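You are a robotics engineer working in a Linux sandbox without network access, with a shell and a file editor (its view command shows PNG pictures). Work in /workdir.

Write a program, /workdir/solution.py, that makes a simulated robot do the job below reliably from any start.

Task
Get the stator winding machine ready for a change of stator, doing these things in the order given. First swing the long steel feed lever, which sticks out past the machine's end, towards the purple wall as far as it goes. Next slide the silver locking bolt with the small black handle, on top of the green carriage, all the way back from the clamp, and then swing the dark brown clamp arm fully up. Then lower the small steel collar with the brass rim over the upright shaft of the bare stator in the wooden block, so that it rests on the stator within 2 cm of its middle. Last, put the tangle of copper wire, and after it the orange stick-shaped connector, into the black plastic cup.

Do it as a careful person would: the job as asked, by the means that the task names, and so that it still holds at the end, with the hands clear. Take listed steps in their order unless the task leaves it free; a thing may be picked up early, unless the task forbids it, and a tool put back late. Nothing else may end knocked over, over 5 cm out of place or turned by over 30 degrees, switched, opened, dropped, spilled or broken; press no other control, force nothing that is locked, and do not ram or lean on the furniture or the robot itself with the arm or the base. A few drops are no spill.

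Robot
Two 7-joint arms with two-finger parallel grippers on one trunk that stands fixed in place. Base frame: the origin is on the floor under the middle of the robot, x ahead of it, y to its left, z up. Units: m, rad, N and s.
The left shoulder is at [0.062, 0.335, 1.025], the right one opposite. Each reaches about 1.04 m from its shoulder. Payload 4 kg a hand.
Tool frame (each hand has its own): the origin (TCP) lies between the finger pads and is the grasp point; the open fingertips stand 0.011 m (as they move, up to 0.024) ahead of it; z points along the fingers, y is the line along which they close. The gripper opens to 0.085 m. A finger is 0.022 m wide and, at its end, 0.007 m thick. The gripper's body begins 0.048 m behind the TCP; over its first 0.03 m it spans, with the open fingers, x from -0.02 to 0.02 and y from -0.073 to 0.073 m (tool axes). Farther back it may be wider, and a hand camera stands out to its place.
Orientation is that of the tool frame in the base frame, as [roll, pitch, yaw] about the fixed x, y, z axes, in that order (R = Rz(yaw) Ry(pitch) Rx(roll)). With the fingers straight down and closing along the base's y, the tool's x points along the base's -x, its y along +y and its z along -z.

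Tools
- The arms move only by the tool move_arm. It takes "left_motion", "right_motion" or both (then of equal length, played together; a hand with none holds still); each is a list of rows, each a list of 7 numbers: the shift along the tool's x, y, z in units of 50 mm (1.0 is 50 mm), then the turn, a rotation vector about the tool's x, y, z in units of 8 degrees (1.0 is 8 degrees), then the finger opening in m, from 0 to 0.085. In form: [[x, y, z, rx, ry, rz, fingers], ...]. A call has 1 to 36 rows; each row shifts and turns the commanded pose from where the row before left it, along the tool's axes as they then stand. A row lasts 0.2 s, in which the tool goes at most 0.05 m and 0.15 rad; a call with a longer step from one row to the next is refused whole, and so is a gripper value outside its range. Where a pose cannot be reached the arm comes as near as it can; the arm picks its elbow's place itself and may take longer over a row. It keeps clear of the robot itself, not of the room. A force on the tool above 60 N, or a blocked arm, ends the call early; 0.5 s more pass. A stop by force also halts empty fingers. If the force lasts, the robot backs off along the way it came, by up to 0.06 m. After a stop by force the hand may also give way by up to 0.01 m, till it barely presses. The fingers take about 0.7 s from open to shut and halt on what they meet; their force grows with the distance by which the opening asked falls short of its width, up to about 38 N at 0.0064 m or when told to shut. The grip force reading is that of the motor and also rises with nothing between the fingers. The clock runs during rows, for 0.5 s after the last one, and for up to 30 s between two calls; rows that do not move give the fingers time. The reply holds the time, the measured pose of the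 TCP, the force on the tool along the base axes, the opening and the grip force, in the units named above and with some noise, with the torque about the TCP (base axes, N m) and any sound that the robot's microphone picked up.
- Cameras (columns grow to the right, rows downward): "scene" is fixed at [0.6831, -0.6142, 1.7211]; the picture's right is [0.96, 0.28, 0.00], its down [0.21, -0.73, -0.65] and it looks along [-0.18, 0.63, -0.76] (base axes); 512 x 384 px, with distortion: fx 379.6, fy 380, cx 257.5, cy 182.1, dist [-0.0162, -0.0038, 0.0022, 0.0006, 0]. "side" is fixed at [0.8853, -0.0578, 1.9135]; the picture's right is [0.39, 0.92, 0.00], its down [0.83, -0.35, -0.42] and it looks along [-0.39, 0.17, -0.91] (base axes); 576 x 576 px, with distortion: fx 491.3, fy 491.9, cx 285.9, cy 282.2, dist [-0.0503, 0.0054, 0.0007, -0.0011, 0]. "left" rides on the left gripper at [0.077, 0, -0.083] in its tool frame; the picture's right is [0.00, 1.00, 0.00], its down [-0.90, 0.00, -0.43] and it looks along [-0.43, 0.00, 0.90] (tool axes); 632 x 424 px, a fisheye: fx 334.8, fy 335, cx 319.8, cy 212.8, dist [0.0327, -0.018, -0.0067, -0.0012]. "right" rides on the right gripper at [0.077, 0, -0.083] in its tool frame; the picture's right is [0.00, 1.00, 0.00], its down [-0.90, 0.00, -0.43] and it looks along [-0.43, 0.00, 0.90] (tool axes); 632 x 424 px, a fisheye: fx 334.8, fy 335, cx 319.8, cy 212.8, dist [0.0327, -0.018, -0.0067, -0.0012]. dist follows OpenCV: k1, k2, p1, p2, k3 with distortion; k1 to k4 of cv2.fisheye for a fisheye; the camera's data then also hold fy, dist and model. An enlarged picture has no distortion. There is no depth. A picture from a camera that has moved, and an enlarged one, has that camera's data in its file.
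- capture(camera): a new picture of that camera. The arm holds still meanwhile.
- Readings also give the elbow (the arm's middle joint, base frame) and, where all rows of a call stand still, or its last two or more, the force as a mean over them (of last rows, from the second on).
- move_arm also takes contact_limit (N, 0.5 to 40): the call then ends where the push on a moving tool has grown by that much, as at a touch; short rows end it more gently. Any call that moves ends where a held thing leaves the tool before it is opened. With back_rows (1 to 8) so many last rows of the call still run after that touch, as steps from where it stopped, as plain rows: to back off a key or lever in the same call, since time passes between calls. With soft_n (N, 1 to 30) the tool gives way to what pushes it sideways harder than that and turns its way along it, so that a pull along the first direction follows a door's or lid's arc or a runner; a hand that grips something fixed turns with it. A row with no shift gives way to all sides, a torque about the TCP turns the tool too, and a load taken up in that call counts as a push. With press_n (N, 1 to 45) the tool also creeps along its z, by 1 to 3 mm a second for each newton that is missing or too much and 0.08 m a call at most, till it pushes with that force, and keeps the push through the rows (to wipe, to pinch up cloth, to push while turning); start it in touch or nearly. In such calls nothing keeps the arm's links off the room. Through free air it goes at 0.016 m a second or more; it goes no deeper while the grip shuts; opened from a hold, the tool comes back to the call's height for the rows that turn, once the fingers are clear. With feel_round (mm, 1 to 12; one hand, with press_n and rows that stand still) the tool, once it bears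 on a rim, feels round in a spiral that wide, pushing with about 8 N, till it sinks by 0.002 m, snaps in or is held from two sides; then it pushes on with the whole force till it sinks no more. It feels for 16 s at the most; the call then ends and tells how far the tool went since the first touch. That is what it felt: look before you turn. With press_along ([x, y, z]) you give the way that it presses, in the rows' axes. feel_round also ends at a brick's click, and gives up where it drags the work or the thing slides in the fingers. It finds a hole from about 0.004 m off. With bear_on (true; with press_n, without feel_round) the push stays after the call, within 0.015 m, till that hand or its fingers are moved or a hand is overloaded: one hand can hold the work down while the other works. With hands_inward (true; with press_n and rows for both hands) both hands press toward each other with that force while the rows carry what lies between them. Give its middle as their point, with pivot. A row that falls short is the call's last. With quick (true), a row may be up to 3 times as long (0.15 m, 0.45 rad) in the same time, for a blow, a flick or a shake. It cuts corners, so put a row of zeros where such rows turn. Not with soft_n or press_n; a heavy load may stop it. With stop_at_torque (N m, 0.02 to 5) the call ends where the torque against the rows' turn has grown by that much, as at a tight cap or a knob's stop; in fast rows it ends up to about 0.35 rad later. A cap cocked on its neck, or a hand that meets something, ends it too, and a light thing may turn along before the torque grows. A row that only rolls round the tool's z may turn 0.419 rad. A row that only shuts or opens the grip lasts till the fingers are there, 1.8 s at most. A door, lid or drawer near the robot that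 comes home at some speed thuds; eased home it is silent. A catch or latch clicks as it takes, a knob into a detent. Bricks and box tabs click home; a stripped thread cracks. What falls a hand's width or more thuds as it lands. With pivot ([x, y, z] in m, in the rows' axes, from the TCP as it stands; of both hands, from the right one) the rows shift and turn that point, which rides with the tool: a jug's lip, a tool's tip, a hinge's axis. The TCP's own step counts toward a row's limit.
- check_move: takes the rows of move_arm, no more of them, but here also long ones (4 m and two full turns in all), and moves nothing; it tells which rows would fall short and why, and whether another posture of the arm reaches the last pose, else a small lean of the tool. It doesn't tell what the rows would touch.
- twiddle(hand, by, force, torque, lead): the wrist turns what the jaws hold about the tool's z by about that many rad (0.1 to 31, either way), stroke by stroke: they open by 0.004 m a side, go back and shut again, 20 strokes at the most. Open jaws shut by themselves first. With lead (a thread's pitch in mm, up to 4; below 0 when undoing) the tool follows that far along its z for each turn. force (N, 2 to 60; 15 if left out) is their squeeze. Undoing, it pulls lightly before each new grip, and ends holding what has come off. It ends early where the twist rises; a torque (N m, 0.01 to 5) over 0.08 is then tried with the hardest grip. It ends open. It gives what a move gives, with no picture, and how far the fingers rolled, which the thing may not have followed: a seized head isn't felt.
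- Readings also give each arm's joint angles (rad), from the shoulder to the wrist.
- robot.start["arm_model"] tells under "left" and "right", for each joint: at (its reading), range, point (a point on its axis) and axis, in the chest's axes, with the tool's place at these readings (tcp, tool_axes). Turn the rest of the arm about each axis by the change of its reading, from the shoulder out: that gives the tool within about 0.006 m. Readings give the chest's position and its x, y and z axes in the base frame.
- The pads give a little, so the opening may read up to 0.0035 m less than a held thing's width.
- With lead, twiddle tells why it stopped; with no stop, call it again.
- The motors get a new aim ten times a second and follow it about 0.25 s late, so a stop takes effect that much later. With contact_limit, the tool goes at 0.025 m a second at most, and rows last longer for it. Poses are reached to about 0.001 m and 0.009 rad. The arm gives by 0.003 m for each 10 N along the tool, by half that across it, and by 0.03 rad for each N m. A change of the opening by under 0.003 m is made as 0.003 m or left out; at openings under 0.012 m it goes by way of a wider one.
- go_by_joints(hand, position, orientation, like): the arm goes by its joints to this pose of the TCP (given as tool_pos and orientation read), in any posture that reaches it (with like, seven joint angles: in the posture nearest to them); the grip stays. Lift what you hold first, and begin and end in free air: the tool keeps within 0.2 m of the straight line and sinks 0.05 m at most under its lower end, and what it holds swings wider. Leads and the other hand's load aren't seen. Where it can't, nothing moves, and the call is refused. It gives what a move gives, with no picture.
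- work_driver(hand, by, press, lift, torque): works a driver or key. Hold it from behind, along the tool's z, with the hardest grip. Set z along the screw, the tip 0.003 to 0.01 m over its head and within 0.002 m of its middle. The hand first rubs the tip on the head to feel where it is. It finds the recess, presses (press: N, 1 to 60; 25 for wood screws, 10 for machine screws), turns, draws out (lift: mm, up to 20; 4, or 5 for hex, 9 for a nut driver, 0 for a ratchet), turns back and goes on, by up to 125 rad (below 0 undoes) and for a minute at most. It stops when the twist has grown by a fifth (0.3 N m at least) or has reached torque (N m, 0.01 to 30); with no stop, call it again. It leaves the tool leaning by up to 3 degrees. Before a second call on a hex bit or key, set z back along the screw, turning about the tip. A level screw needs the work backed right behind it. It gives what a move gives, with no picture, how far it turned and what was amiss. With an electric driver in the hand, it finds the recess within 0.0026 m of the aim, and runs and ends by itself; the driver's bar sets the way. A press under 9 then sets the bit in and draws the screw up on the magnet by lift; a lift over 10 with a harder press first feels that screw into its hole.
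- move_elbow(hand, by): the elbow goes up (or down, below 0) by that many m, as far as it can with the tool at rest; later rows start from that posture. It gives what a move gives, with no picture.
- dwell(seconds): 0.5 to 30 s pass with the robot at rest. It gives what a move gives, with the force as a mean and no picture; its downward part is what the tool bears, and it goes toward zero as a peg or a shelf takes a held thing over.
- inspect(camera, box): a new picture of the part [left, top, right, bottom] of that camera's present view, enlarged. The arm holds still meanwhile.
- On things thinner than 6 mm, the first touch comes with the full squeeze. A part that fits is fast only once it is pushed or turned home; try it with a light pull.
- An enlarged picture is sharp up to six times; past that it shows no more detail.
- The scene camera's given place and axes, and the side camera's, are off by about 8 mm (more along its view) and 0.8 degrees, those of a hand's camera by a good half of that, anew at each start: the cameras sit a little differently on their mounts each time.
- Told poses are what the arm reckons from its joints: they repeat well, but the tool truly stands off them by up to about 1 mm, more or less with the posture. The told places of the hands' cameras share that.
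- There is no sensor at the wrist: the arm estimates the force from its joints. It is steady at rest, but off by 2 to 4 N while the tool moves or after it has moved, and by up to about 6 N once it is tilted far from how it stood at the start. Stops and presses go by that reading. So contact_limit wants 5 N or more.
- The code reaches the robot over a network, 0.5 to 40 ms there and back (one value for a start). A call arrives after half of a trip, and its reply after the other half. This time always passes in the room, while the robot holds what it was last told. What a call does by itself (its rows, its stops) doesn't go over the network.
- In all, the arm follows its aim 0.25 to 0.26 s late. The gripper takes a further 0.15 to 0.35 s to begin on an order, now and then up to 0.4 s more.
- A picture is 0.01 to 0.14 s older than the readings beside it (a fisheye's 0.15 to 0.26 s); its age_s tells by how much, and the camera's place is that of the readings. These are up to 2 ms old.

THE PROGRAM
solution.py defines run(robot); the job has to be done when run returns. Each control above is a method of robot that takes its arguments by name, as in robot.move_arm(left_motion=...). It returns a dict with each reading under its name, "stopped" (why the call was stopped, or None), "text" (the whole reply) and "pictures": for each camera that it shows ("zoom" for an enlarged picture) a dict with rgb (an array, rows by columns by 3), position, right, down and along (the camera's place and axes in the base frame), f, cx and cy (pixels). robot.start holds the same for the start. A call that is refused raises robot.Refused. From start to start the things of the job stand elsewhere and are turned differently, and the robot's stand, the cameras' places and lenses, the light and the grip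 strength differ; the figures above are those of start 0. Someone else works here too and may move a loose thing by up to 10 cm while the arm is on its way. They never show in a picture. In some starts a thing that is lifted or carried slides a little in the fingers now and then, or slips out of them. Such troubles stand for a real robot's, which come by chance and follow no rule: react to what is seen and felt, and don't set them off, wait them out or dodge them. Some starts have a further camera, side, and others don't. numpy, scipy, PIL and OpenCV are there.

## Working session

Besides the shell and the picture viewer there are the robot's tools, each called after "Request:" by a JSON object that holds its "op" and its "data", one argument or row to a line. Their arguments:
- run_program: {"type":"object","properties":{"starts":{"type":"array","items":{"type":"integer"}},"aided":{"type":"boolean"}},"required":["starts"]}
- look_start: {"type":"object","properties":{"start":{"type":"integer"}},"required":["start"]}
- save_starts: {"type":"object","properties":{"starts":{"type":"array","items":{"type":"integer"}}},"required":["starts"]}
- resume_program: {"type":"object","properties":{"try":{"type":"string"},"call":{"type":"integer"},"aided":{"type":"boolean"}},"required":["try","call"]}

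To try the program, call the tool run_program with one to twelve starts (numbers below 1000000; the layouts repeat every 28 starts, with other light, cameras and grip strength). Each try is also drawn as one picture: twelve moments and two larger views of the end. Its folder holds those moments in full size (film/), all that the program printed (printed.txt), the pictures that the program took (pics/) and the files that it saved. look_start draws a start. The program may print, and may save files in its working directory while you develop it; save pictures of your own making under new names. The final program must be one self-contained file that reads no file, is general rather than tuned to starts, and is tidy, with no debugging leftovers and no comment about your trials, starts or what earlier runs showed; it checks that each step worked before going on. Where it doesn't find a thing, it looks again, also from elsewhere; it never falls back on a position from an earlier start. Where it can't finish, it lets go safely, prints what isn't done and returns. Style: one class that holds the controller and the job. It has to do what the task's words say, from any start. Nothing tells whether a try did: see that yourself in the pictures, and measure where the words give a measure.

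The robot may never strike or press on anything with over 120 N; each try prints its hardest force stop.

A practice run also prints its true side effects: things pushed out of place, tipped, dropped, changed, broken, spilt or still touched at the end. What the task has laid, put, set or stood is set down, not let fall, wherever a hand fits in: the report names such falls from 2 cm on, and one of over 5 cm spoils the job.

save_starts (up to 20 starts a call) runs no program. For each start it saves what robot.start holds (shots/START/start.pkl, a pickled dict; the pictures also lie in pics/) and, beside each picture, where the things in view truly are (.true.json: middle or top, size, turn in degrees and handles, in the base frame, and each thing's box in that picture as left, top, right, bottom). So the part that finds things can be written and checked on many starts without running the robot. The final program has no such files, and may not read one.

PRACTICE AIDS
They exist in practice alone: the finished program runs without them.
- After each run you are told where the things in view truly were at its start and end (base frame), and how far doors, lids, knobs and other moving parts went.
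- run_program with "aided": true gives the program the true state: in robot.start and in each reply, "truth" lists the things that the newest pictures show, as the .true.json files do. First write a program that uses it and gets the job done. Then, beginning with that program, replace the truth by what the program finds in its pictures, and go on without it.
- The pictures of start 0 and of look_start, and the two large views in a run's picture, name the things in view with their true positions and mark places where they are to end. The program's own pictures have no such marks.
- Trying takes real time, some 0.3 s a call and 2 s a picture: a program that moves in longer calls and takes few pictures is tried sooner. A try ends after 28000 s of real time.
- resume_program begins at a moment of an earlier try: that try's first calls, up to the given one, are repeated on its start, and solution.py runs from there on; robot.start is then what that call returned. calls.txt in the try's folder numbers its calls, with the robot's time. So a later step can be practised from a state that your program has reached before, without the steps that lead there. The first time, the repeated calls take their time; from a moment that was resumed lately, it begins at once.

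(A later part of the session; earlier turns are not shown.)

```bash
cd /workdir && cat p_job.py
```

```text
    # ----- The machine's handles -----

    def operate(self, name, work):
        """Work a moving part of the machine until it is seen at its far stop."""
        part = PARTS[name]
        for attempt in range(6):
            self.get_ready(part.hand)
            work(attempt)
            self.look_at_part(name)
            if getattr(self.machine, name) > part.stop - part.slack:
                setattr(self.machine, name, part.stop)
                return
        raise RuntimeError(f"the {name} doesn't go to its stop")

    def straddle(self, hand, name, pose, back, width):
        """Put the fingers round a handle, coming from some way back; tells whether they feel it."""
        if not self.travel(hand, shifted(pose, back), (name,)):
            return False
        self.fingers(hand, width + 0.024)
        return self.move(hand, [pose], contact_limit=12) and abs(self.fingers(hand, 0) - width) < 0.004

    def leave(self, hand, opening, back):
        """Open the fingers and draw the hand back."""
        self.fingers(hand, opening)
        self.aim[hand] = self.measured(hand)
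        self.move(hand, [shifted(self.aim[hand], back)])

    def push_handle(self, hand, name, way, back, width, limit):
        """Push a handle, which lies loosely between the fingers, along a way to its stop."""
        if self.straddle(hand, name, way[0], back, width):
            self.fingers(hand, width + 0.005)
            self.move(hand, way[1:], pushing=True, contact_limit=limit)
            setattr(self.machine, name, PARTS[name].stop)
        self.leave(hand, width + 0.028, back)

    def swing_lever(self, attempt):
        angles = np.linspace(self.machine.lever, LEVER_OUT + 0.05, 16)
        way = pose_of(self.to_base(LEVER_GRIP * level(angles) + (LEVER_HEIGHT + 0.008) * UP),
                      self.machine.axes @ leaning(angles - np.pi, 0.0))
        self.push_handle("right", "lever", way, 0.07 * UP, LEVER_WIDTH, min(20 + 6 * attempt, 38))

    def slide_bolt(self, attempt):
        views = self.look_at_part("bolt")
        self.fit_machine(views, bed_shape() + lever_shape(self.machine.lever) + bolt_shape(self.machine.bolt)
                         + clamp_shape(self.machine.clamp), 0)
        axes = self.machine.axes @ leaning(-np.pi / 2, 0.96)
        slides = np.array([self.machine.bolt, BOLT_TRAVEL + 0.012])
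        way = pose_of(self.to_base(BOLT_PEG + [0, 0.011, 0.013] - slides[:, None] * [1, 0, 0]), axes)
        self.push_handle("left", "bolt", way, -0.055 * axes[:, 2], 0.01, min(20 + 6 * attempt, 38))

    def raise_clamp(self, attempt):
        """Swing the clamp up by its peg. If its catch is too stiff for the stretched arm, a short flick frees it."""
        caught = self.machine.clamp < CLAMP_DOWN + 0.15
        angles = np.linspace(CLAMP_DOWN if caught else self.machine.clamp, CLAMP_UP + 0.18, 24)
        rolls = np.maximum(angles - CLAMP_CATCH, CLAMP_DOWN) - np.pi / 2
        axes = self.machine.axes @ turn(rolls[:, None] * [0, -1, 0]) @ leaning(-np.pi / 2, np.pi / 2)
        bulge = 1 + np.interp(angles - CLAMP_DOWN, (0, CLAMP_CATCH, 2 * CLAMP_CATCH), (0, 0.06, 0))
        way = pose_of(self.to_base(CLAMP_HINGE + bulge[:, None] * (clamp_peg(angles) - CLAMP_HINGE)), axes)
        aloof, back = self.to_base([0.22, 0.33, 0.33]), 0.06 * self.machine.axes[:, 1]
        self.travel("left", pose_of(aloof, self.machine.axes @ leaning(-np.pi / 2, 0.96)))
        self.change_posture("left", pose_of(aloof, axes[0]), ELBOW_OUT)
        if caught and attempt:
            if self.straddle("left", "clamp", way[0], back, PEG_WIDTH):
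                self.fingers("left", 0.036)
                low, high = (pose_of(way[0, :3] + self.machine.axes @ [-0.15 * rise, 0, rise],
                                     self.machine.axes @ turn([0, -CLAMP_DOWN, 0])
                                     @ leaning(-np.pi / 2, np.pi / 2 + 1.5 * rise, -np.pi / 2))
                             for rise in (-0.01, min(0.05 + 0.01 * attempt, 0.08)))
                self.move("left", [low])
                self.move("left", [high], step=0.12, quick=True)
            self.leave("left", 0.04, back)
        else:
            self.push_handle("left", "clamp", way, back, PEG_WIDTH, 38)
        self.move("left", [pose_of(aloof, axes_of(self.aim["left"]))])
        self.change_posture("left", self.rest_pose("left"), ELBOW_UP)

    # ----- The loose things -----

    def watch(self, name, plan):
        """Look from a plan's way whether the thing is still in place, and set the way right by a little."""
        thing, view = self.things[name], self.snap(plan.hand)
        planned = thing.place
        if (plan.act == "push" or self.grip[plan.hand] < 0.015 or unit(view.place - planned)[2] < 0.55
                or not self.in_sight(view.place[None], self.body_of(name)[:, :3]).all()):
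            return True
        found_again = np.linalg.norm(planned - self.lost_at.get(name, np.inf)) < 0.004
        if not self.confirm(view, name):
            if found_again:
                self.things[name] = thing
            return found_again
        change = self.things[name].place - planned
        way = shifted(plan.way, change)
        if (np.linalg.norm(change) > 0.005
                or self.clearance(way, plan.opening, (name,)).min() < min(plan.gap, 0.002) - 0.002):
            return False
        plan.way = way
        return True

    def grasp(self, name, plan):
        """Shut the fingers on a thing; if they don't feel it they open again."""
        width = self.fingers(plan.hand, 0)
        if 0.6 * BODIES[self.things[name].kind].width < width < plan.opening - 0.003:
            self.held = self.hold_on(name, plan.hand, self.measured(plan.hand), width)
            self.held.way = plan.way
        else:
            self.fingers(plan.hand, plan.opening)

    def slide(self, plan):
        """Pinch a thing or bear on it, draw it over the bed and let go."""
        hand = plan.hand
        if not plan.opening:
            self.move(hand, [shifted(self.aim[hand], -0.006 * UP)], contact_limit=6)
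            self.move(hand, [shifted(self.aim[hand], -0.0015 * UP)], pushing=True)
        start = self.aim[hand]
        if not plan.opening or self.fingers(hand, 0) > 0.002:
            self.move(hand, [shifted(start, plan.pull)], step=0.004, contact_limit=15)
        self.fingers(hand, plan.opening)
        plan.way = shifted(plan.way, (self.aim[hand] - start)[:3])

    def take(self, name):
        """Try once to take a thing, or to move it to where it can be taken; tells whether it is in the hand."""
        for _ in range(3):
            self.whereabouts(name)
            plan = self.plan_take(name)
            if plan:
                break
            self.forget(name)
        else:
            raise RuntimeError(f"neither hand gets at the {name}")
        hand = plan.hand
        self.get_ready(hand)
        self.fingers(hand, max(plan.opening + 0.004, 0.028))
        self.shunned.append(plan.way[-5])
        if not (self.travel(hand, plan.way[-1], (name,)) and self.watch(name, plan)):
            return False
        self.fingers(hand, plan.opening)
        if self.move(hand, plan.way[-2:-4:-1], contact_limit=10) and self.watch(name, plan):
            self.move(hand, plan.way[-4::-1], contact_limit=10)
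            miss = self.aim[hand][:3] - plan.way[0, :3]
            arrived = np.linalg.norm(miss) < 0.009 and miss[2] < 0.6 * KINDS[self.things[name].kind].middle
            if arrived and plan.act == "lift":
                self.grasp(name, plan)
            elif arrived and plan.act == "slide":
                self.slide(plan)
            self.forget(name)
            self.lost_at[name] = self.lost_at[name] + arrived * plan.pull
        self.back_out(hand, plan.way)
        return bool(self.held) and self.holding()

    def holding(self):
        """Whether the thing is still in the hand; if it isn't, the hand opens and the thing counts as lost there."""
        hand = self.held.hand
        self.state = self.robot.dwell(seconds=0.5)
        if self.state[f"{hand}_opening"] > 0.5 * self.held.width:
            return True
        self.lost_at[self.held.name], self.held = self.measured(hand)[:3], None
        self.fingers(hand, 0.05)
        return False

    def let_go(self, opening, way):
        """Open the hand that holds a thing, note the thing as lying there, and go along a way."""
        held, pose = self.held, self.measured(self.held.hand)
        self.fingers(held.hand, opening)
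        self.held = None
        self.things[held.name] = SimpleNamespace(kind=held.kind, place=carried(pose, held.centre), heading=pose[5])
        self.move(held.hand, way)

    def put_back(self):
        """Set the held thing down where it was taken or, if there is no way there, right under the hand."""
        held, way = self.held, self.held.way
        if not self.travel(held.hand, way[-1]):
            pose = self.aim[held.hand]
            way = shifted(pose, np.outer([way[0, 2] - pose[2], 0], UP))
        self.move(held.hand, way[-2::-1], contact_limit=8)
        self.let_go(held.width + 0.011, way[1:])
        self.forget(held.name)

    def sight_shaft(self, poses):
        """From two poses by the shaft, measure the shaft's top and the collar in the hand.
        Returns the pose that sets the collar on the shaft's top, or None if that isn't seen."""
        held, expected = self.held, self.things["stator"].place + SHAFT_TOP * UP
        views = [self.snap(held.hand) for pose in poses if self.travel(held.hand, pose)]
        if len(views) < 2:
            return None
        top, quality = self.fit_rings(views, shaft_shape(), expected, [0.001] * 3)
        if quality < 0.35:
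            self.forget("stator")
            return None
        seeming = (top[2] - expected[2]) * UP
        offsets = [self.fit_rings([view], held_collar_shape(), carried(view.tool, held.centre) + seeming,
                                  [0.001, 0.001, 0])[0] - view.tool[:3] for view in views]
        return np.append(top + COLLAR_HEIGHT / 2 * UP - np.mean(offsets, 0), views[0].tool[3:])

    def thread_collar(self, onto):
        """Tap the collar on the shaft's top, at the likeliest places first, until it passes over it."""
        hand, hover = self.held.hand, 0.006
        spots = grid(*[np.arange(-0.004, 0.0041, 0.0002)] * 2, (0,))
        fits = np.linalg.norm(spots[:, None] - spots, axis=-1) < COLLAR_PLAY
        chance = (1 + ((spots - 0.0004 * level(onto[5])) ** 2).sum(1) / 0.0008 ** 2) ** -2
        for _ in range(40):
            aim = shifted(onto, spots[np.argmax(fits @ chance)])
            self.move(hand, [shifted(aim, hover * UP)] * 2)
            self.move(hand, [shifted(aim, -0.016 * UP)], step=0.003, contact_limit=7)
            miss = self.measured(hand)[:3] - onto[:3]
            if self.state[f"{hand}_opening"] < 0.5 * self.held.width or miss[2] < -0.011:
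                return self.holding()
            chance[np.linalg.norm((spots - miss)[:, :2], axis=1) < COLLAR_PLAY] *= 0.25
            hover = miss[2] + 0.005
            self.move(hand, [shifted(self.aim[hand], 0.005 * UP)])
        return False

    def seat_collar(self):
        """Try once to bring the held collar down the shaft; tells whether it was left resting there."""
        hand, depth = self.held.hand, SHAFT_TOP - HUB_TOP
        plan = self.plan_seat(self.held)
        onto = self.sight_shaft(plan.way[-2:]) if plan else None
        if not self.holding() or onto is None:
            return False
        self.move(hand, [shifted(onto, 0.02 * UP)])
        if self.thread_collar(onto):
            for limit in (8, 14, 20):
                self.move(hand, [shifted(self.aim[hand], (onto[2] - depth - 0.008 - self.aim[hand][2]) * UP)],
                          contact_limit=limit)
                if self.aim[hand][2] < onto[2] - depth + 0.012:
                    self.let_go(0.045, [shifted(self.aim[hand], (depth + 0.02) * UP)])
                    return True
        self.move(hand, [shifted(self.aim[hand], (onto[2] + 0.02 - self.aim[hand][2]) * UP)], step=0.015)
        return False

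    def collar_is_on(self):
        """Whether the collar is seen round the foot of the shaft."""
        seat = self.things["stator"].place + (HUB_TOP + COLLAR_HEIGHT / 2) * UP
        for hand in HANDS:
            views = self.look(hand, seat + 0.01 * UP, 2, (0.2, 0.24))
            if self.fit_rings(views, collar_shape("brown"), seat, [0.001, 0.001, 0])[1] > 0.15:
                return True
        return False

    def stand_collar(self):
        """Stand the collar, which was picked up from its side, on the bed."""
        plan = self.plan_drop(self.held)
        if plan:
            self.held.way = np.vstack([shifted(plan.way[0], -0.02 * UP), plan.way])
        self.put_back()

    def fit_collar(self):
        self.shunned = []
        for _ in range(14):
            self.whereabouts("stator")
            if not self.take("collar"):
                continue
            if self.held.kind == "fallen collar":
                self.stand_collar()
                continue
            self.seat_collar()
            if self.held:
                self.put_back()
            elif self.collar_is_on():
                return
            self.things.pop("collar", None)
        raise RuntimeError("the collar doesn't go onto the shaft")

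    def lay_in_cup(self):
        """Try once to lay the held thing in the cup, and look where it then is."""
        hand, name = self.held.hand, self.held.name
        for _ in range(4):
            if "cup" not in self.things and not self.find([self.snap(hand)], "cup", (0.0,)):
                break
            cup = self.things["cup"].place
            plan = self.plan_drop(self.held)
            arrived = plan and self.travel(hand, plan.way[-1])
            if not self.holding():
                return
            seen = arrived and self.confirm(self.snap(hand), "cup")
            if seen and np.linalg.norm(self.things["cup"].place - cup) < 0.003:
                way = shifted(plan.way, self.things["cup"].place - cup)
                self.move(hand, way[-2::-1], contact_limit=8)
                if not self.holding():
                    self.move(hand, way[1:])
                    return
                if self.aim[hand][2] < way[0, 2] + 0.015:
                    self.let_go(plan.opening, way[1:])
                    self.forget(name)
                    self.find(self.look(hand, cup + 0.015 * UP, 2, (0.2, 0.24)), name, IN_CUP)
                    return
                self.move(hand, way[-1:])
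        self.put_back()

    def put_in_cup(self, name):
        self.shunned = []
        for _ in range(20):
            self.whereabouts("cup")
            if self.in_cup(self.whereabouts(name).place):
                return
            if self.take(name):
                self.lay_in_cup()
        raise RuntimeError(f"the {name} doesn't get into the cup")

    # ----- The job -----

    def run(self):
        steps = [("find the machine", self.survey),
                 ("swing the feed lever", lambda: self.operate("lever", self.swing_lever)),
                 ("slide the locking bolt back", lambda: self.operate("bolt", self.slide_bolt)),
                 ("swing the clamp arm up", lambda: self.operate("clamp", self.raise_clamp)),
                 ("find the loose things", lambda: self.take_stock(THINGS)),
                 ("lower the collar onto the stator", self.fit_collar),
                 ("put the wire in the cup", lambda: self.put_in_cup("wire")),
                 ("put the connector in the cup", lambda: self.put_in_cup("connector"))]
        try:
            while steps:
                steps[0][1]()
                del steps[0]
        except (RuntimeError, self.robot.Refused) as trouble:
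            print(f"Stopped: {trouble}. Not done: {'; '.join(words for words, _ in steps)}.")
            if self.held:
                self.put_back()
        for hand in HANDS:
            self.rest(hand)
```

```bash
cd /workdir && cat p_plan.py
```

```text
    # ----- The model of the workplace -----

    def to_base(self, points):
        return np.asarray(points, float) @ self.machine.axes.T + self.machine.origin

    def to_machine(self, points):
        return (points - self.machine.origin) @ self.machine.axes

    def moving_rods(self):
        """The lever, the bolt and the clamp as they stand now, as rods in the machine frame."""
        way = level(self.machine.lever)
        peg = BOLT_PEG - [self.machine.bolt, 0, 0]
        knob = clamp_peg(self.machine.clamp)
        hinge = np.array([CLAMP_HINGE[0], BOLT_PEG[1], CLAMP_HINGE[2]])
        return {"lever": [(0.06 * way + LEVER_HEIGHT * UP, LEVER_LENGTH * way + LEVER_HEIGHT * UP, LEVER_WIDTH / 2)],
                "bolt": [(peg - 0.015 * UP, peg + 0.006 * UP, 0.005),
                         (peg + [0, 0, -0.024], peg + [0.08, 0, -0.024], 0.007)],
                "clamp": [(knob - [0, 0.03, 0], knob, PEG_WIDTH / 2),
                          (hinge, hinge + 1.15 * (knob - CLAMP_HINGE), 0.009)]}

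    def free_space(self, points, spare=(), sink=0.0):
        """How far points (base frame) are from everything known, but for the things to spare.
        The bed is taken to lie lower by sink."""
        shape, points = points.shape[:-1], np.asfortranarray(points.reshape(-1, 3), np.float32)
        local = seen_from(points, self.machine.origin, bearing(self.machine.axes[:, 0]))
        gaps = [block_distance(local, bounds) for bounds in FIXED_BLOCKS]
        gaps += [rod_distance(local, *rod) for rod in FIXED_RODS]
        gaps.append(plate_distance(seen_from(local, 0, self.machine.lever - LEVER_IN), LEVER_PLATE, (0.068, 0.089)))
        gaps += [rod_distance(local, *rod) for name, rods in self.moving_rods().items()
                 if name not in spare for rod in rods]
        gaps.append(block_distance(local, BED + ((-BED_HEIGHT, 0.0),)) + np.broadcast_to(sink, shape).ravel())
        if "stator" not in self.things:
            gaps.append(block_distance(local, ((-0.32, 0.45), (-0.25, 0.35), (0.0, SHAFT_TOP + 0.015))))
        for name, thing in self.things.items():
            if name in spare:
                continue
            if name == "stator":
                around = seen_from(points, thing.place + STAND_SIZE[2] / 2 * UP, thing.heading)
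                gaps.append(block_distance(around, zip(-STAND_SIZE / 2, STAND_SIZE / 2)))
                gaps.append(drum_distance(points, thing.place + STAND_SIZE[2] * UP,
                                          STATOR_FACE + 0.004 - STAND_SIZE[2], (STATOR_RADIUS,) * 2))
                gaps.append(drum_distance(points, thing.place, SHAFT_TOP, (SHAFT_RADIUS,) * 2))
            elif name == "cup":
                gaps.append(drum_distance(points, thing.place, CUP_HEIGHT, (CUP_FOOT_RADIUS, CUP_RADIUS - 0.001),
                                          wall=0.002))
            elif name == "collar":
                gaps.append(drum_distance(points, thing.place - COLLAR_HEIGHT / 2 * UP, COLLAR_HEIGHT,
                                          (RIM_RADIUS, COLLAR_RADIUS)))
        return functools.reduce(np.minimum, gaps).reshape(shape)

    def edge_margin(self, points):
        """How far points lie within the outline of the bed."""
        return -block_distance(self.to_machine(points)[..., :2], BED)

    def clearance(self, poses, opening, spare=(), load=None):
        """The least gap between the hand (and its load, as balls) and its surroundings at poses."""
        balls = HAND_BALLS[np.round(1000 * np.broadcast_to(opening, len(poses))).astype(int)]
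        may_touch = balls[..., 3] < 0.005
        if load is not None:
            balls = np.hstack([balls, np.tile(load, (len(poses), 1, 1))])
            may_touch = np.pad(may_touch, ((0, 0), (0, len(load))), constant_values=True)
        points = poses[:, None, :3] + balls[..., :3] @ np.swapaxes(axes_of(poses), 1, 2)
        return (self.free_space(points, spare, ROOMY * may_touch) - balls[..., 3]).min(-1)

    def in_sight(self, cameras, points):
        """Whether nothing known hides points from cameras (cameras by points)."""
        probes = points[:, None] + unit(cameras[:, None] - points)[:, :, None] * np.geomspace(0.022, 0.22, 11)[:, None]
        return (self.free_space(probes) > 0.002).all(-1)

    def reach(self, hand, poses):
        """What the arm has to spare at poses, in metres; below zero they are out of its reach."""
        arm = self.arms[hand]
        along = axes_of(poses)[..., 2]
        span = poses[..., :3] - arm.wrist * along - arm.shoulder
        length, out = np.linalg.norm(span, axis=-1), np.linalg.norm(span[..., :2], axis=-1)
        bend = np.arccos(np.clip((length ** 2 + arm.fore ** 2 - arm.upper ** 2) / (2 * length * arm.fore), -1, 1))
        slope = np.arctan2(span[..., 2], out) - bend
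        forearm = level(bearing(span)) * np.cos(slope)[..., None] + np.sin(slope)[..., None] * UP
        wrist_bend = np.arccos(np.clip((forearm * along).sum(-1), -1, 1))
        roll = np.abs(poses[..., 5] - bearing(span))
        across = -np.sign(arm.shoulder[1]) * bearing(span)
        return np.min([arm.upper + arm.fore - 0.008 - length, 0.15 * (length - 0.29), 0.07 * (1.3 - across),
                       0.25 * (arm.bend_limit - 0.04 - wrist_bend), 0.07 * (wrist_bend - 0.15), 0.1 * (2.5 - roll),
                       out - arm.fore * np.cos(slope) - 0.04], 0)

    def route(self, hand, goal, opening, spare=(), load=None):
        """A short path with good clearance from where the hand is to a goal."""
        start, shoulder = self.aim[hand], self.arms[hand].shoulder
        ends = np.array([start, goal])
        inward = -level(bearing(ends[:, :3] - shoulder))
        aside = level(bearing(goal - start) + np.pi / 2)
        detours = []
        for height, pull, swerve in grid((0.0, 0.13, 0.17, 0.22, 0.27, 0.32), (0, 0.05, 0.12), (0, -0.08, 0.08)):
            rise = np.maximum(self.machine.origin[2] + height - ends[:, 2:3], 0)
            first, last = shifted(ends, rise * UP + pull * inward)
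            detours.append(np.array([start, first, shifted((first + last) / 2, swerve * aside), last, goal]))
        detours.sort(key=lambda stops: np.linalg.norm(np.diff(stops[:, :3], axis=0), axis=1).sum())
        options = [ends, *detours, *(np.hstack([stops[:, :3], start[3:] + np.outer(pace, (goal - start)[3:])])
                                     for stops in detours for pace in TURNING_PACES)]
        at_ends = self.clearance(ends, opening, spare, load) - 0.002
        stretch = min(0.0, self.reach(hand, ends).min()) - 0.002
        best, best_lack = None, np.inf
        for stops in options:
            path = between(stops)
            if self.reach(hand, path).min() < stretch:
                continue
            from_ends = np.linalg.norm(path[:, None, :3] - ends[:, :3], axis=-1)
            wanted = np.minimum(0.025, (at_ends + 0.2 * from_ends).min(1))
            gaps = self.clearance(path, opening, spare, load)
            lack = (wanted - gaps).max()
            if lack <= 0:
                return stops[1:]
            if lack < best_lack and gaps.min() > min(0.004, at_ends.min()):
                best, best_lack = stops[1:], lack
        return best

    def choose(self, hand, build, bounds, name, load=None, shut=None):
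        """The cheapest way for a hand that deals with a thing. From numbers within bounds, build makes ways
        (rows of poses), their costs and their openings; want of reach and of clearance costs more.
        With shut, the fingers also need room to shut that far at the first pose."""
        def judge(numbers, bars):
            ways, costs, openings = build(*numbers.T)
            reach, gaps = self.reach(hand, ways).min(1), np.full(len(ways), ROOMY)
            costs = (costs + 0.15 * want(reach, 0.025) + want(reach, 0.002)
                     + 0.0004 * np.abs(ways[:, 0, 5] - bearing(ways[:, 0, :3] - self.arms[hand].shoulder)))
            checks = [(poses, openings) for poses in np.swapaxes(ways, 0, 1)]
            for poses, widths in checks + ([(ways[:, 0], np.full(len(ways), shut))] if shut else []):
                alive = costs + cramp(gaps) < bars
                if alive.any():
                    gaps[alive] = np.minimum(gaps[alive], self.clearance(poses[alive], widths[alive], (name,), load))
            return costs + cramp(gaps), ways, openings, gaps, reach

        best = evolve(lambda numbers, bars: judge(numbers, bars)[0], bounds)
        cost, way, opening, gap, reach = (values[0] for values in judge(best[None], np.inf))
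        if gap < -0.001 or reach < 0:
            return None
        return SimpleNamespace(hand=hand, way=way, opening=opening, cost=cost, gap=gap, numbers=best)

    def body_of(self, name):
        """A small loose thing as three balls (base frame): x, y, z and radius."""
        thing = self.things[name]
        body = BODIES[thing.kind]
        way = level(thing.heading) if body.length else UP
        return np.column_stack([thing.place + np.outer(body.balls, way), np.full(3, body.radius)])

    def scrape(self, name, shifts):
        """The cost of a small loose thing's coming nearer to other things or to the edge of the bed,
        along rows of shifts from its place."""
        body = self.body_of(name)
        room = (self.free_space(body[:, :3] + shifts[..., None, :], (name,), 1.0) - body[:, 3]).min(-1)
        margin = self.edge_margin(self.things[name].place + shifts)
        risk = want(room, 0.005) + want(margin, 0.018) + 0.25 * want(margin, 0.035)
        return risk.max(1) - risk[:, 0]

    def grips_on(self, name, side, askew, tilt, floor, ahead):
        """The poses of grips on a small loose thing, and how wide it is in them."""
        thing = self.things[name]
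        body, middle = BODIES[thing.kind], KINDS[thing.kind].middle
        facing = np.floor(side * body.sides) * 2 * np.pi / body.sides
        if body.length:
            width = body.width * np.abs(np.cos(facing + askew)) + body.length * np.abs(np.sin(facing + askew))
        else:
            width, facing, askew = np.full(len(side), body.width), facing + askew, 0
        axes = leaning(thing.heading + facing + askew, tilt)
        spots = thing.place - middle * UP + ahead[:, None] * level(thing.heading + facing)
        return pose_of(spots + pad_stance(axes, body.width, floor, 2 * middle), axes), width

    def plan_grasp(self, hand, name, courses=(0, 0), lengths=(0, 0)):
        """The best way for a hand to take a thing: poses from the grip back to free air.
        With bounds for a pull, the thing is taken to be drawn over the bed first."""
        body = BODIES[self.things[name].kind]
        leeway, best_ahead = np.ptp(body.grip[2:], axis=1), np.clip(0, *body.grip[3])

        def build(course, length, side, askew, tilt, floor, ahead, play, *retreat):
            pull, (poses, width) = length[:, None] * level(course), self.grips_on(name, side, askew, tilt, floor, ahead)
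            poses = shifted(poses, pull)
            shifts, oddness = retreating(poses[:, 5], tilt, *retreat)
            journey = np.hstack([pull[:, None] * np.linspace(0, 0.8, 5)[:, None], pull[:, None] + shifts])
            costs = (0.005 * np.abs(tilt - body.tilt) + 0.4 * (width - body.width) + 0.6 * want(play, 0.011)
                     + 0.004 * (floor - body.grip[2][0]) / leeway[0] + 0.04 * length + oddness
                     + 0.008 * np.abs(ahead - best_ahead) / max(leeway[1], 0.012)
                     + 2 * self.scrape(name, journey) + 0.006 * repeats(poses, self.shunned))
            return shifted(poses[:, None], shifts), costs, width + play

        plan = self.choose(hand, build, [courses, lengths, (0, 1), *body.grip, PLAY_BOUNDS, *RETREAT_BOUNDS],
                           name, shut=body.width)
        if plan:
            plan.act, plan.pull = "lift", plan.numbers[1] * level(plan.numbers[0])
        return plan

    def plan_slide(self, hand, name, pull, touch, bounds, shut=None):
        """The best way to slide a thing by a shift, or by part of it: poses from the touch back to free air.
        From the pulls and from numbers within bounds, touch makes poses, their costs and their openings."""
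        far = np.linalg.norm(pull)

        def build(length, course, *numbers):
            pulls = (length[:, None] * level(course))[:, None] * np.linspace(0, 1, 4)[:, None]
            poses, costs, openings = touch(pulls[:, -1], *numbers[:-3])
            tilt = np.linalg.norm(poses[:, 3:5], axis=1)
            shifts, oddness = retreating(bearing(poses[:, 3:]), tilt, *numbers[-3:])
            costs = (costs + 0.12 * np.linalg.norm(pull - pulls[:, -1], axis=1) + 2 * self.scrape(name, pulls)
                     + 0.001 * tilt + oddness / 2 + 0.006 * repeats(poses, self.shunned))
            return shifted(poses[:, None], np.hstack([shifts, pulls[:, 1:-1], pulls[:, -1:] + shifts])), costs, openings

        pulls = [(min(far, 0.015), far), bearing(pull) + np.array([-0.8, 0.8])]
        plan = self.choose(hand, build, pulls + bounds + RETREAT_BOUNDS, name, shut=shut)
        if plan:
            plan.act, plan.way, plan.pull = "slide", plan.way[:5], plan.numbers[0] * level(plan.numbers[1])
        return plan

    def plan_pinch(self, hand, name, pull):
        """The best way to slide a thing in a pinch that might not lift it."""
        body = BODIES[self.things[name].kind]

        def touch(_, side, askew, tilt, floor, ahead, play):
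            poses, width = self.grips_on(name, side, askew, tilt, floor, ahead)
            costs = 0.1 * (width - body.width + np.abs(ahead)) + 0.3 * floor + 0.4 * want(play, 0.011)
            return poses, costs, width + play

        return body.pinch and self.plan_slide(hand, name, pull, touch, [(0, 1), *body.pinch, PLAY_BOUNDS], body.width)

    def plan_drag(self, hand, name, pull):
        """The best way to slide a thing under an edge of the shut fingertips. A round thing needs that
        edge across it, and rolls out from under it if it is drawn far to the side."""
        thing = self.things[name]
        body, rolls = BODIES[thing.kind], name != "wire"

        def touch(pulls, askew, tilt, quarters, ahead):
            axes = leaning(thing.heading + askew, tilt, np.round(quarters) * np.pi / 2)
            spots = thing.place + (body.back[0] - KINDS[thing.kind].middle) * UP + ahead[:, None] * level(thing.heading)
            rolling = (0.03 * want(np.abs(np.cos(askew)), 0.7) * np.minimum(tilt / 0.1, 1)
                       + 0.15 * want(0.012, np.abs(pulls @ level(thing.heading + np.pi / 2))))
            costs = 0.003 + rolls * (0.003 + rolling) + 0.05 * np.abs(ahead) + 0.002 * np.abs(np.round(quarters))
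            return pose_of(spots + bearing_stance(axes), axes), costs, np.zeros(len(tilt))

        return body.back and self.plan_slide(hand, name, pull, touch, [(-4, 4), (0, 1.35), (-1.4, 1.4), body.back[1]])

    def plan_roll(self, hand, name, pull):
        """The best way to roll the connector aside, under the long edge of the shut fingertips."""
        thing = self.things[name]

        def touch(_, end, askew, tilt, spin, ahead):
            axes = leaning(thing.heading + np.pi * (end > 0) + askew, tilt, np.copysign(np.pi / 2, spin))
            spots = thing.place + CONNECTOR_RADIUS * UP + ahead[:, None] * level(thing.heading)
            return pose_of(spots + bearing_stance(axes), axes), 0.006 + 0.2 * np.abs(ahead), np.zeros(len(tilt))

        return self.plan_slide(hand, name, pull, touch, [(-1, 1), (-0.6, 0.6), (0, 1.35), (-1, 1), (-0.021, 0.021)])

    def plan_push(self, hand, name, pull):
        """The best way to push a thing by a shift, or by part of it: poses from the push's end back to free air."""
        thing, body, course, far = self.things[name], self.body_of(name), unit(pull), np.linalg.norm(pull)
        behind = (body[:, 3] - (body[:, :3] - thing.place) @ course).max() + RUN_UP
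        spot = thing.place - behind * course - KINDS[thing.kind].middle * UP

        def build(length, heading, tilt, spin, opening, *retreat):
            axes, opening = leaning(heading, tilt, spin), np.maximum(opening, 0)
            stance, spread = pushing_stance(axes, opening, course)
            poses, (shifts, oddness) = pose_of(spot + stance, axes), retreating(heading, tilt, *retreat)
            pulls = np.outer(length, np.linspace(0, 1, 4))[..., None] * course
            brush = want(rod_distance(spot + shifts[:, 1:], *body[::2, :3], body[0, 3]), 0.006).sum(1)
            costs = (0.25 * (far - length) + 2 * self.scrape(name, pulls) + 0.001 * tilt + 0.03 * opening + oddness / 2
                     + 2 * brush + want(spread, 0.005) + want(0.009, spread) + 0.006 * repeats(poses, self.shunned))
            return shifted(poses[:, None], np.hstack([pulls[:, :0:-1] + RUN_UP * course, shifts])), costs, opening

        plan = self.choose(hand, build, [(min(far, 0.015), far), (-4, 4), (0, 1.45), (-1.9, 1.9), (-0.03, 0.08),
                                         *RETREAT_BOUNDS], name)
        if plan:
            plan.act, plan.pull = "push", plan.numbers[0] * course
        return plan

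    def hold_on(self, name, hand, pose, width):
        """How a thing lies in a hand that grips it at a pose: its middle and its balls in the tool frame,
        and the tool's axes with which it is the right way up."""
        thing, axes, balls = self.things[name], axes_of(pose), self.body_of(name)
        balls[:, :3] = (balls[:, :3] - pose[:3]) @ axes * [1, 0, 1]
        righting = turn(FALLEN_TILT * (thing.kind == "fallen collar") * axes[:, 1])
        return SimpleNamespace(name=name, kind=thing.kind, hand=hand, width=width, axes=righting @ axes, balls=balls,
                               centre=(thing.place - pose[:3]) @ axes * [1, 0, 1])

    def plan_pick(self, name):
        """The best grip of either hand that also serves to deliver a thing; or a slide that leads to a better one."""
        plans, kind = [plan for plan in (self.plan_grasp(hand, name) for hand in HANDS) if plan], self.things[name].kind
        deliver = self.plan_seat if kind == "collar" else self.plan_drop
        for plan in plans:
            delivery = deliver(self.hold_on(name, plan.hand, plan.way[0], BODIES[name].width))
            plan.cost += 0.5 * delivery.cost if delivery else 0.05
        if not plans or cheapest(plans).cost > 0.012:
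            grasps = [cheapest(self.plan_grasp(hand, name, courses, (0.01, 0.11)) for hand in HANDS)
                      for courses in np.radians([(0, 120), (120, 240), (240, 360)])]
            for grasp in sorted(filter(None, grasps), key=lambda grasp: grasp.cost):
                if not plans or grasp.cost + 0.008 < cheapest(plans).cost:
                    slides = [planner(hand, name, grasp.pull)
                              for planner in (self.plan_pinch, self.plan_drag) for hand in HANDS]
                    for slide in filter(None, slides):
                        slide.cost += grasp.cost + 0.004
                        plans.append(slide)
        return cheapest(plans)

    def plan_take(self, name):
        """The best next move towards having a thing in hand. Where the fingers hardly get round it, that is a push
        or a roll to a better place or, failing that, towards the place where it first was."""
        plans, thing = [self.plan_pick(name)], self.things[name]
        if plans[0] and plans[0].cost < 0.035:
            return plans[0]
        for quarter, course in enumerate(level(thing.heading + np.arange(4) * np.pi / 2)):
            nudge = cheapest(self.plan_push(hand, name, 0.05 * course) for hand in HANDS)
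            if not nudge and name == "connector" and quarter % 2:
                nudge = cheapest(self.plan_roll(hand, name, 0.025 * course) for hand in HANDS)
            if nudge:
                self.things[name] = SimpleNamespace(kind=thing.kind, place=thing.place + nudge.pull,
                                                    heading=thing.heading)
                then, self.things[name] = self.plan_pick(name), thing
                homeward = nudge.pull @ unit(self.first_seen[name] - thing.place)
                nudge.cost = 0.3 * nudge.cost + 0.005 + (then.cost if then else 0.1 - homeward)
                plans.append(nudge if then or homeward > 0 else None)
        return cheapest(plans)

    def plan_seat(self, held):
        """The best way to bring the held collar down the shaft: poses from its seat to over the shaft,
        and two from which the camera sees the shaft's top ahead of the collar."""
        back = 0.02 + 0.035 * np.arccos(-held.axes[2, 2])

        def build(yaw):
            axes = turn(yaw[:, None] * UP) @ held.axes
            seats = pose_of(self.things["stator"].place + (HUB_TOP + COLLAR_HEIGHT / 2) * UP - axes @ held.centre, axes)
            ways = shifted(seats[:, None], np.outer([0, 0.03, 0.06] + 3 * [SHAFT_TOP - HUB_TOP + 0.02], UP))
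            ahead_and_aside = np.stack([level(seats[:, 5]), axes[..., 1]], 1)
            ways[:, 4:, :3] += np.array([[-back, 0.028], [-back, -0.028]]) @ ahead_and_aside
            return ways, np.zeros(len(yaw)), np.full(len(yaw), 0.04)

        return self.choose(held.hand, build, [(-4, 4)], held.name)

    def plan_drop(self, held):
        """The best way to lay the held thing in the cup or, if it is the collar, to stand it where it first stood:
        poses from where it is let go to free air."""
        if held.name == "collar":
            floor, leeway, rock = self.first_seen["collar"] * [1, 1, 0] + BED_HEIGHT * UP, 0.03, 0.7
        else:
            filling = WIRE_SIZE[2] * (held.name == "connector")
            floor, leeway, rock = self.things["cup"].place + (CUP_FLOOR + filling) * UP, 0.012, 1.1
        balls, across = np.vstack([held.balls, hand_balls(held.width + 0.01)[:12]]), held.axes[:, 1]

        def build(yaw, pitch, roll, x, y, over):
            axes = (turn(yaw[:, None] * UP) @ turn(pitch[:, None] * across)
                    @ turn(roll[:, None] * np.cross(UP, across)) @ held.axes)
            lowest = ((balls[:, :3] @ np.swapaxes(axes, 1, 2))[..., 2] - balls[:, 3]).min(1)
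            middle = axes @ held.balls[1, :3]
            places = floor + np.column_stack([x - middle[:, 0], y - middle[:, 1], over - lowest])
            costs = 0.2 * (over + middle[:, 2] - lowest - held.balls[1, 3]) + 0.06 * np.hypot(x, y)
            return (shifted(pose_of(places, axes)[:, None], np.outer([0, 0.02, 0.045, 0.07], UP)),
                    costs + 0.001 * (np.abs(roll) + np.abs(pitch)), np.full(len(yaw), held.width + 0.01))

        return self.choose(held.hand, build, [(-4, 4), (-rock, rock), (-0.3, 0.3), (-leeway, leeway), (-leeway, leeway),
                                              (0.002, 0.02)], held.name, held.balls)
```

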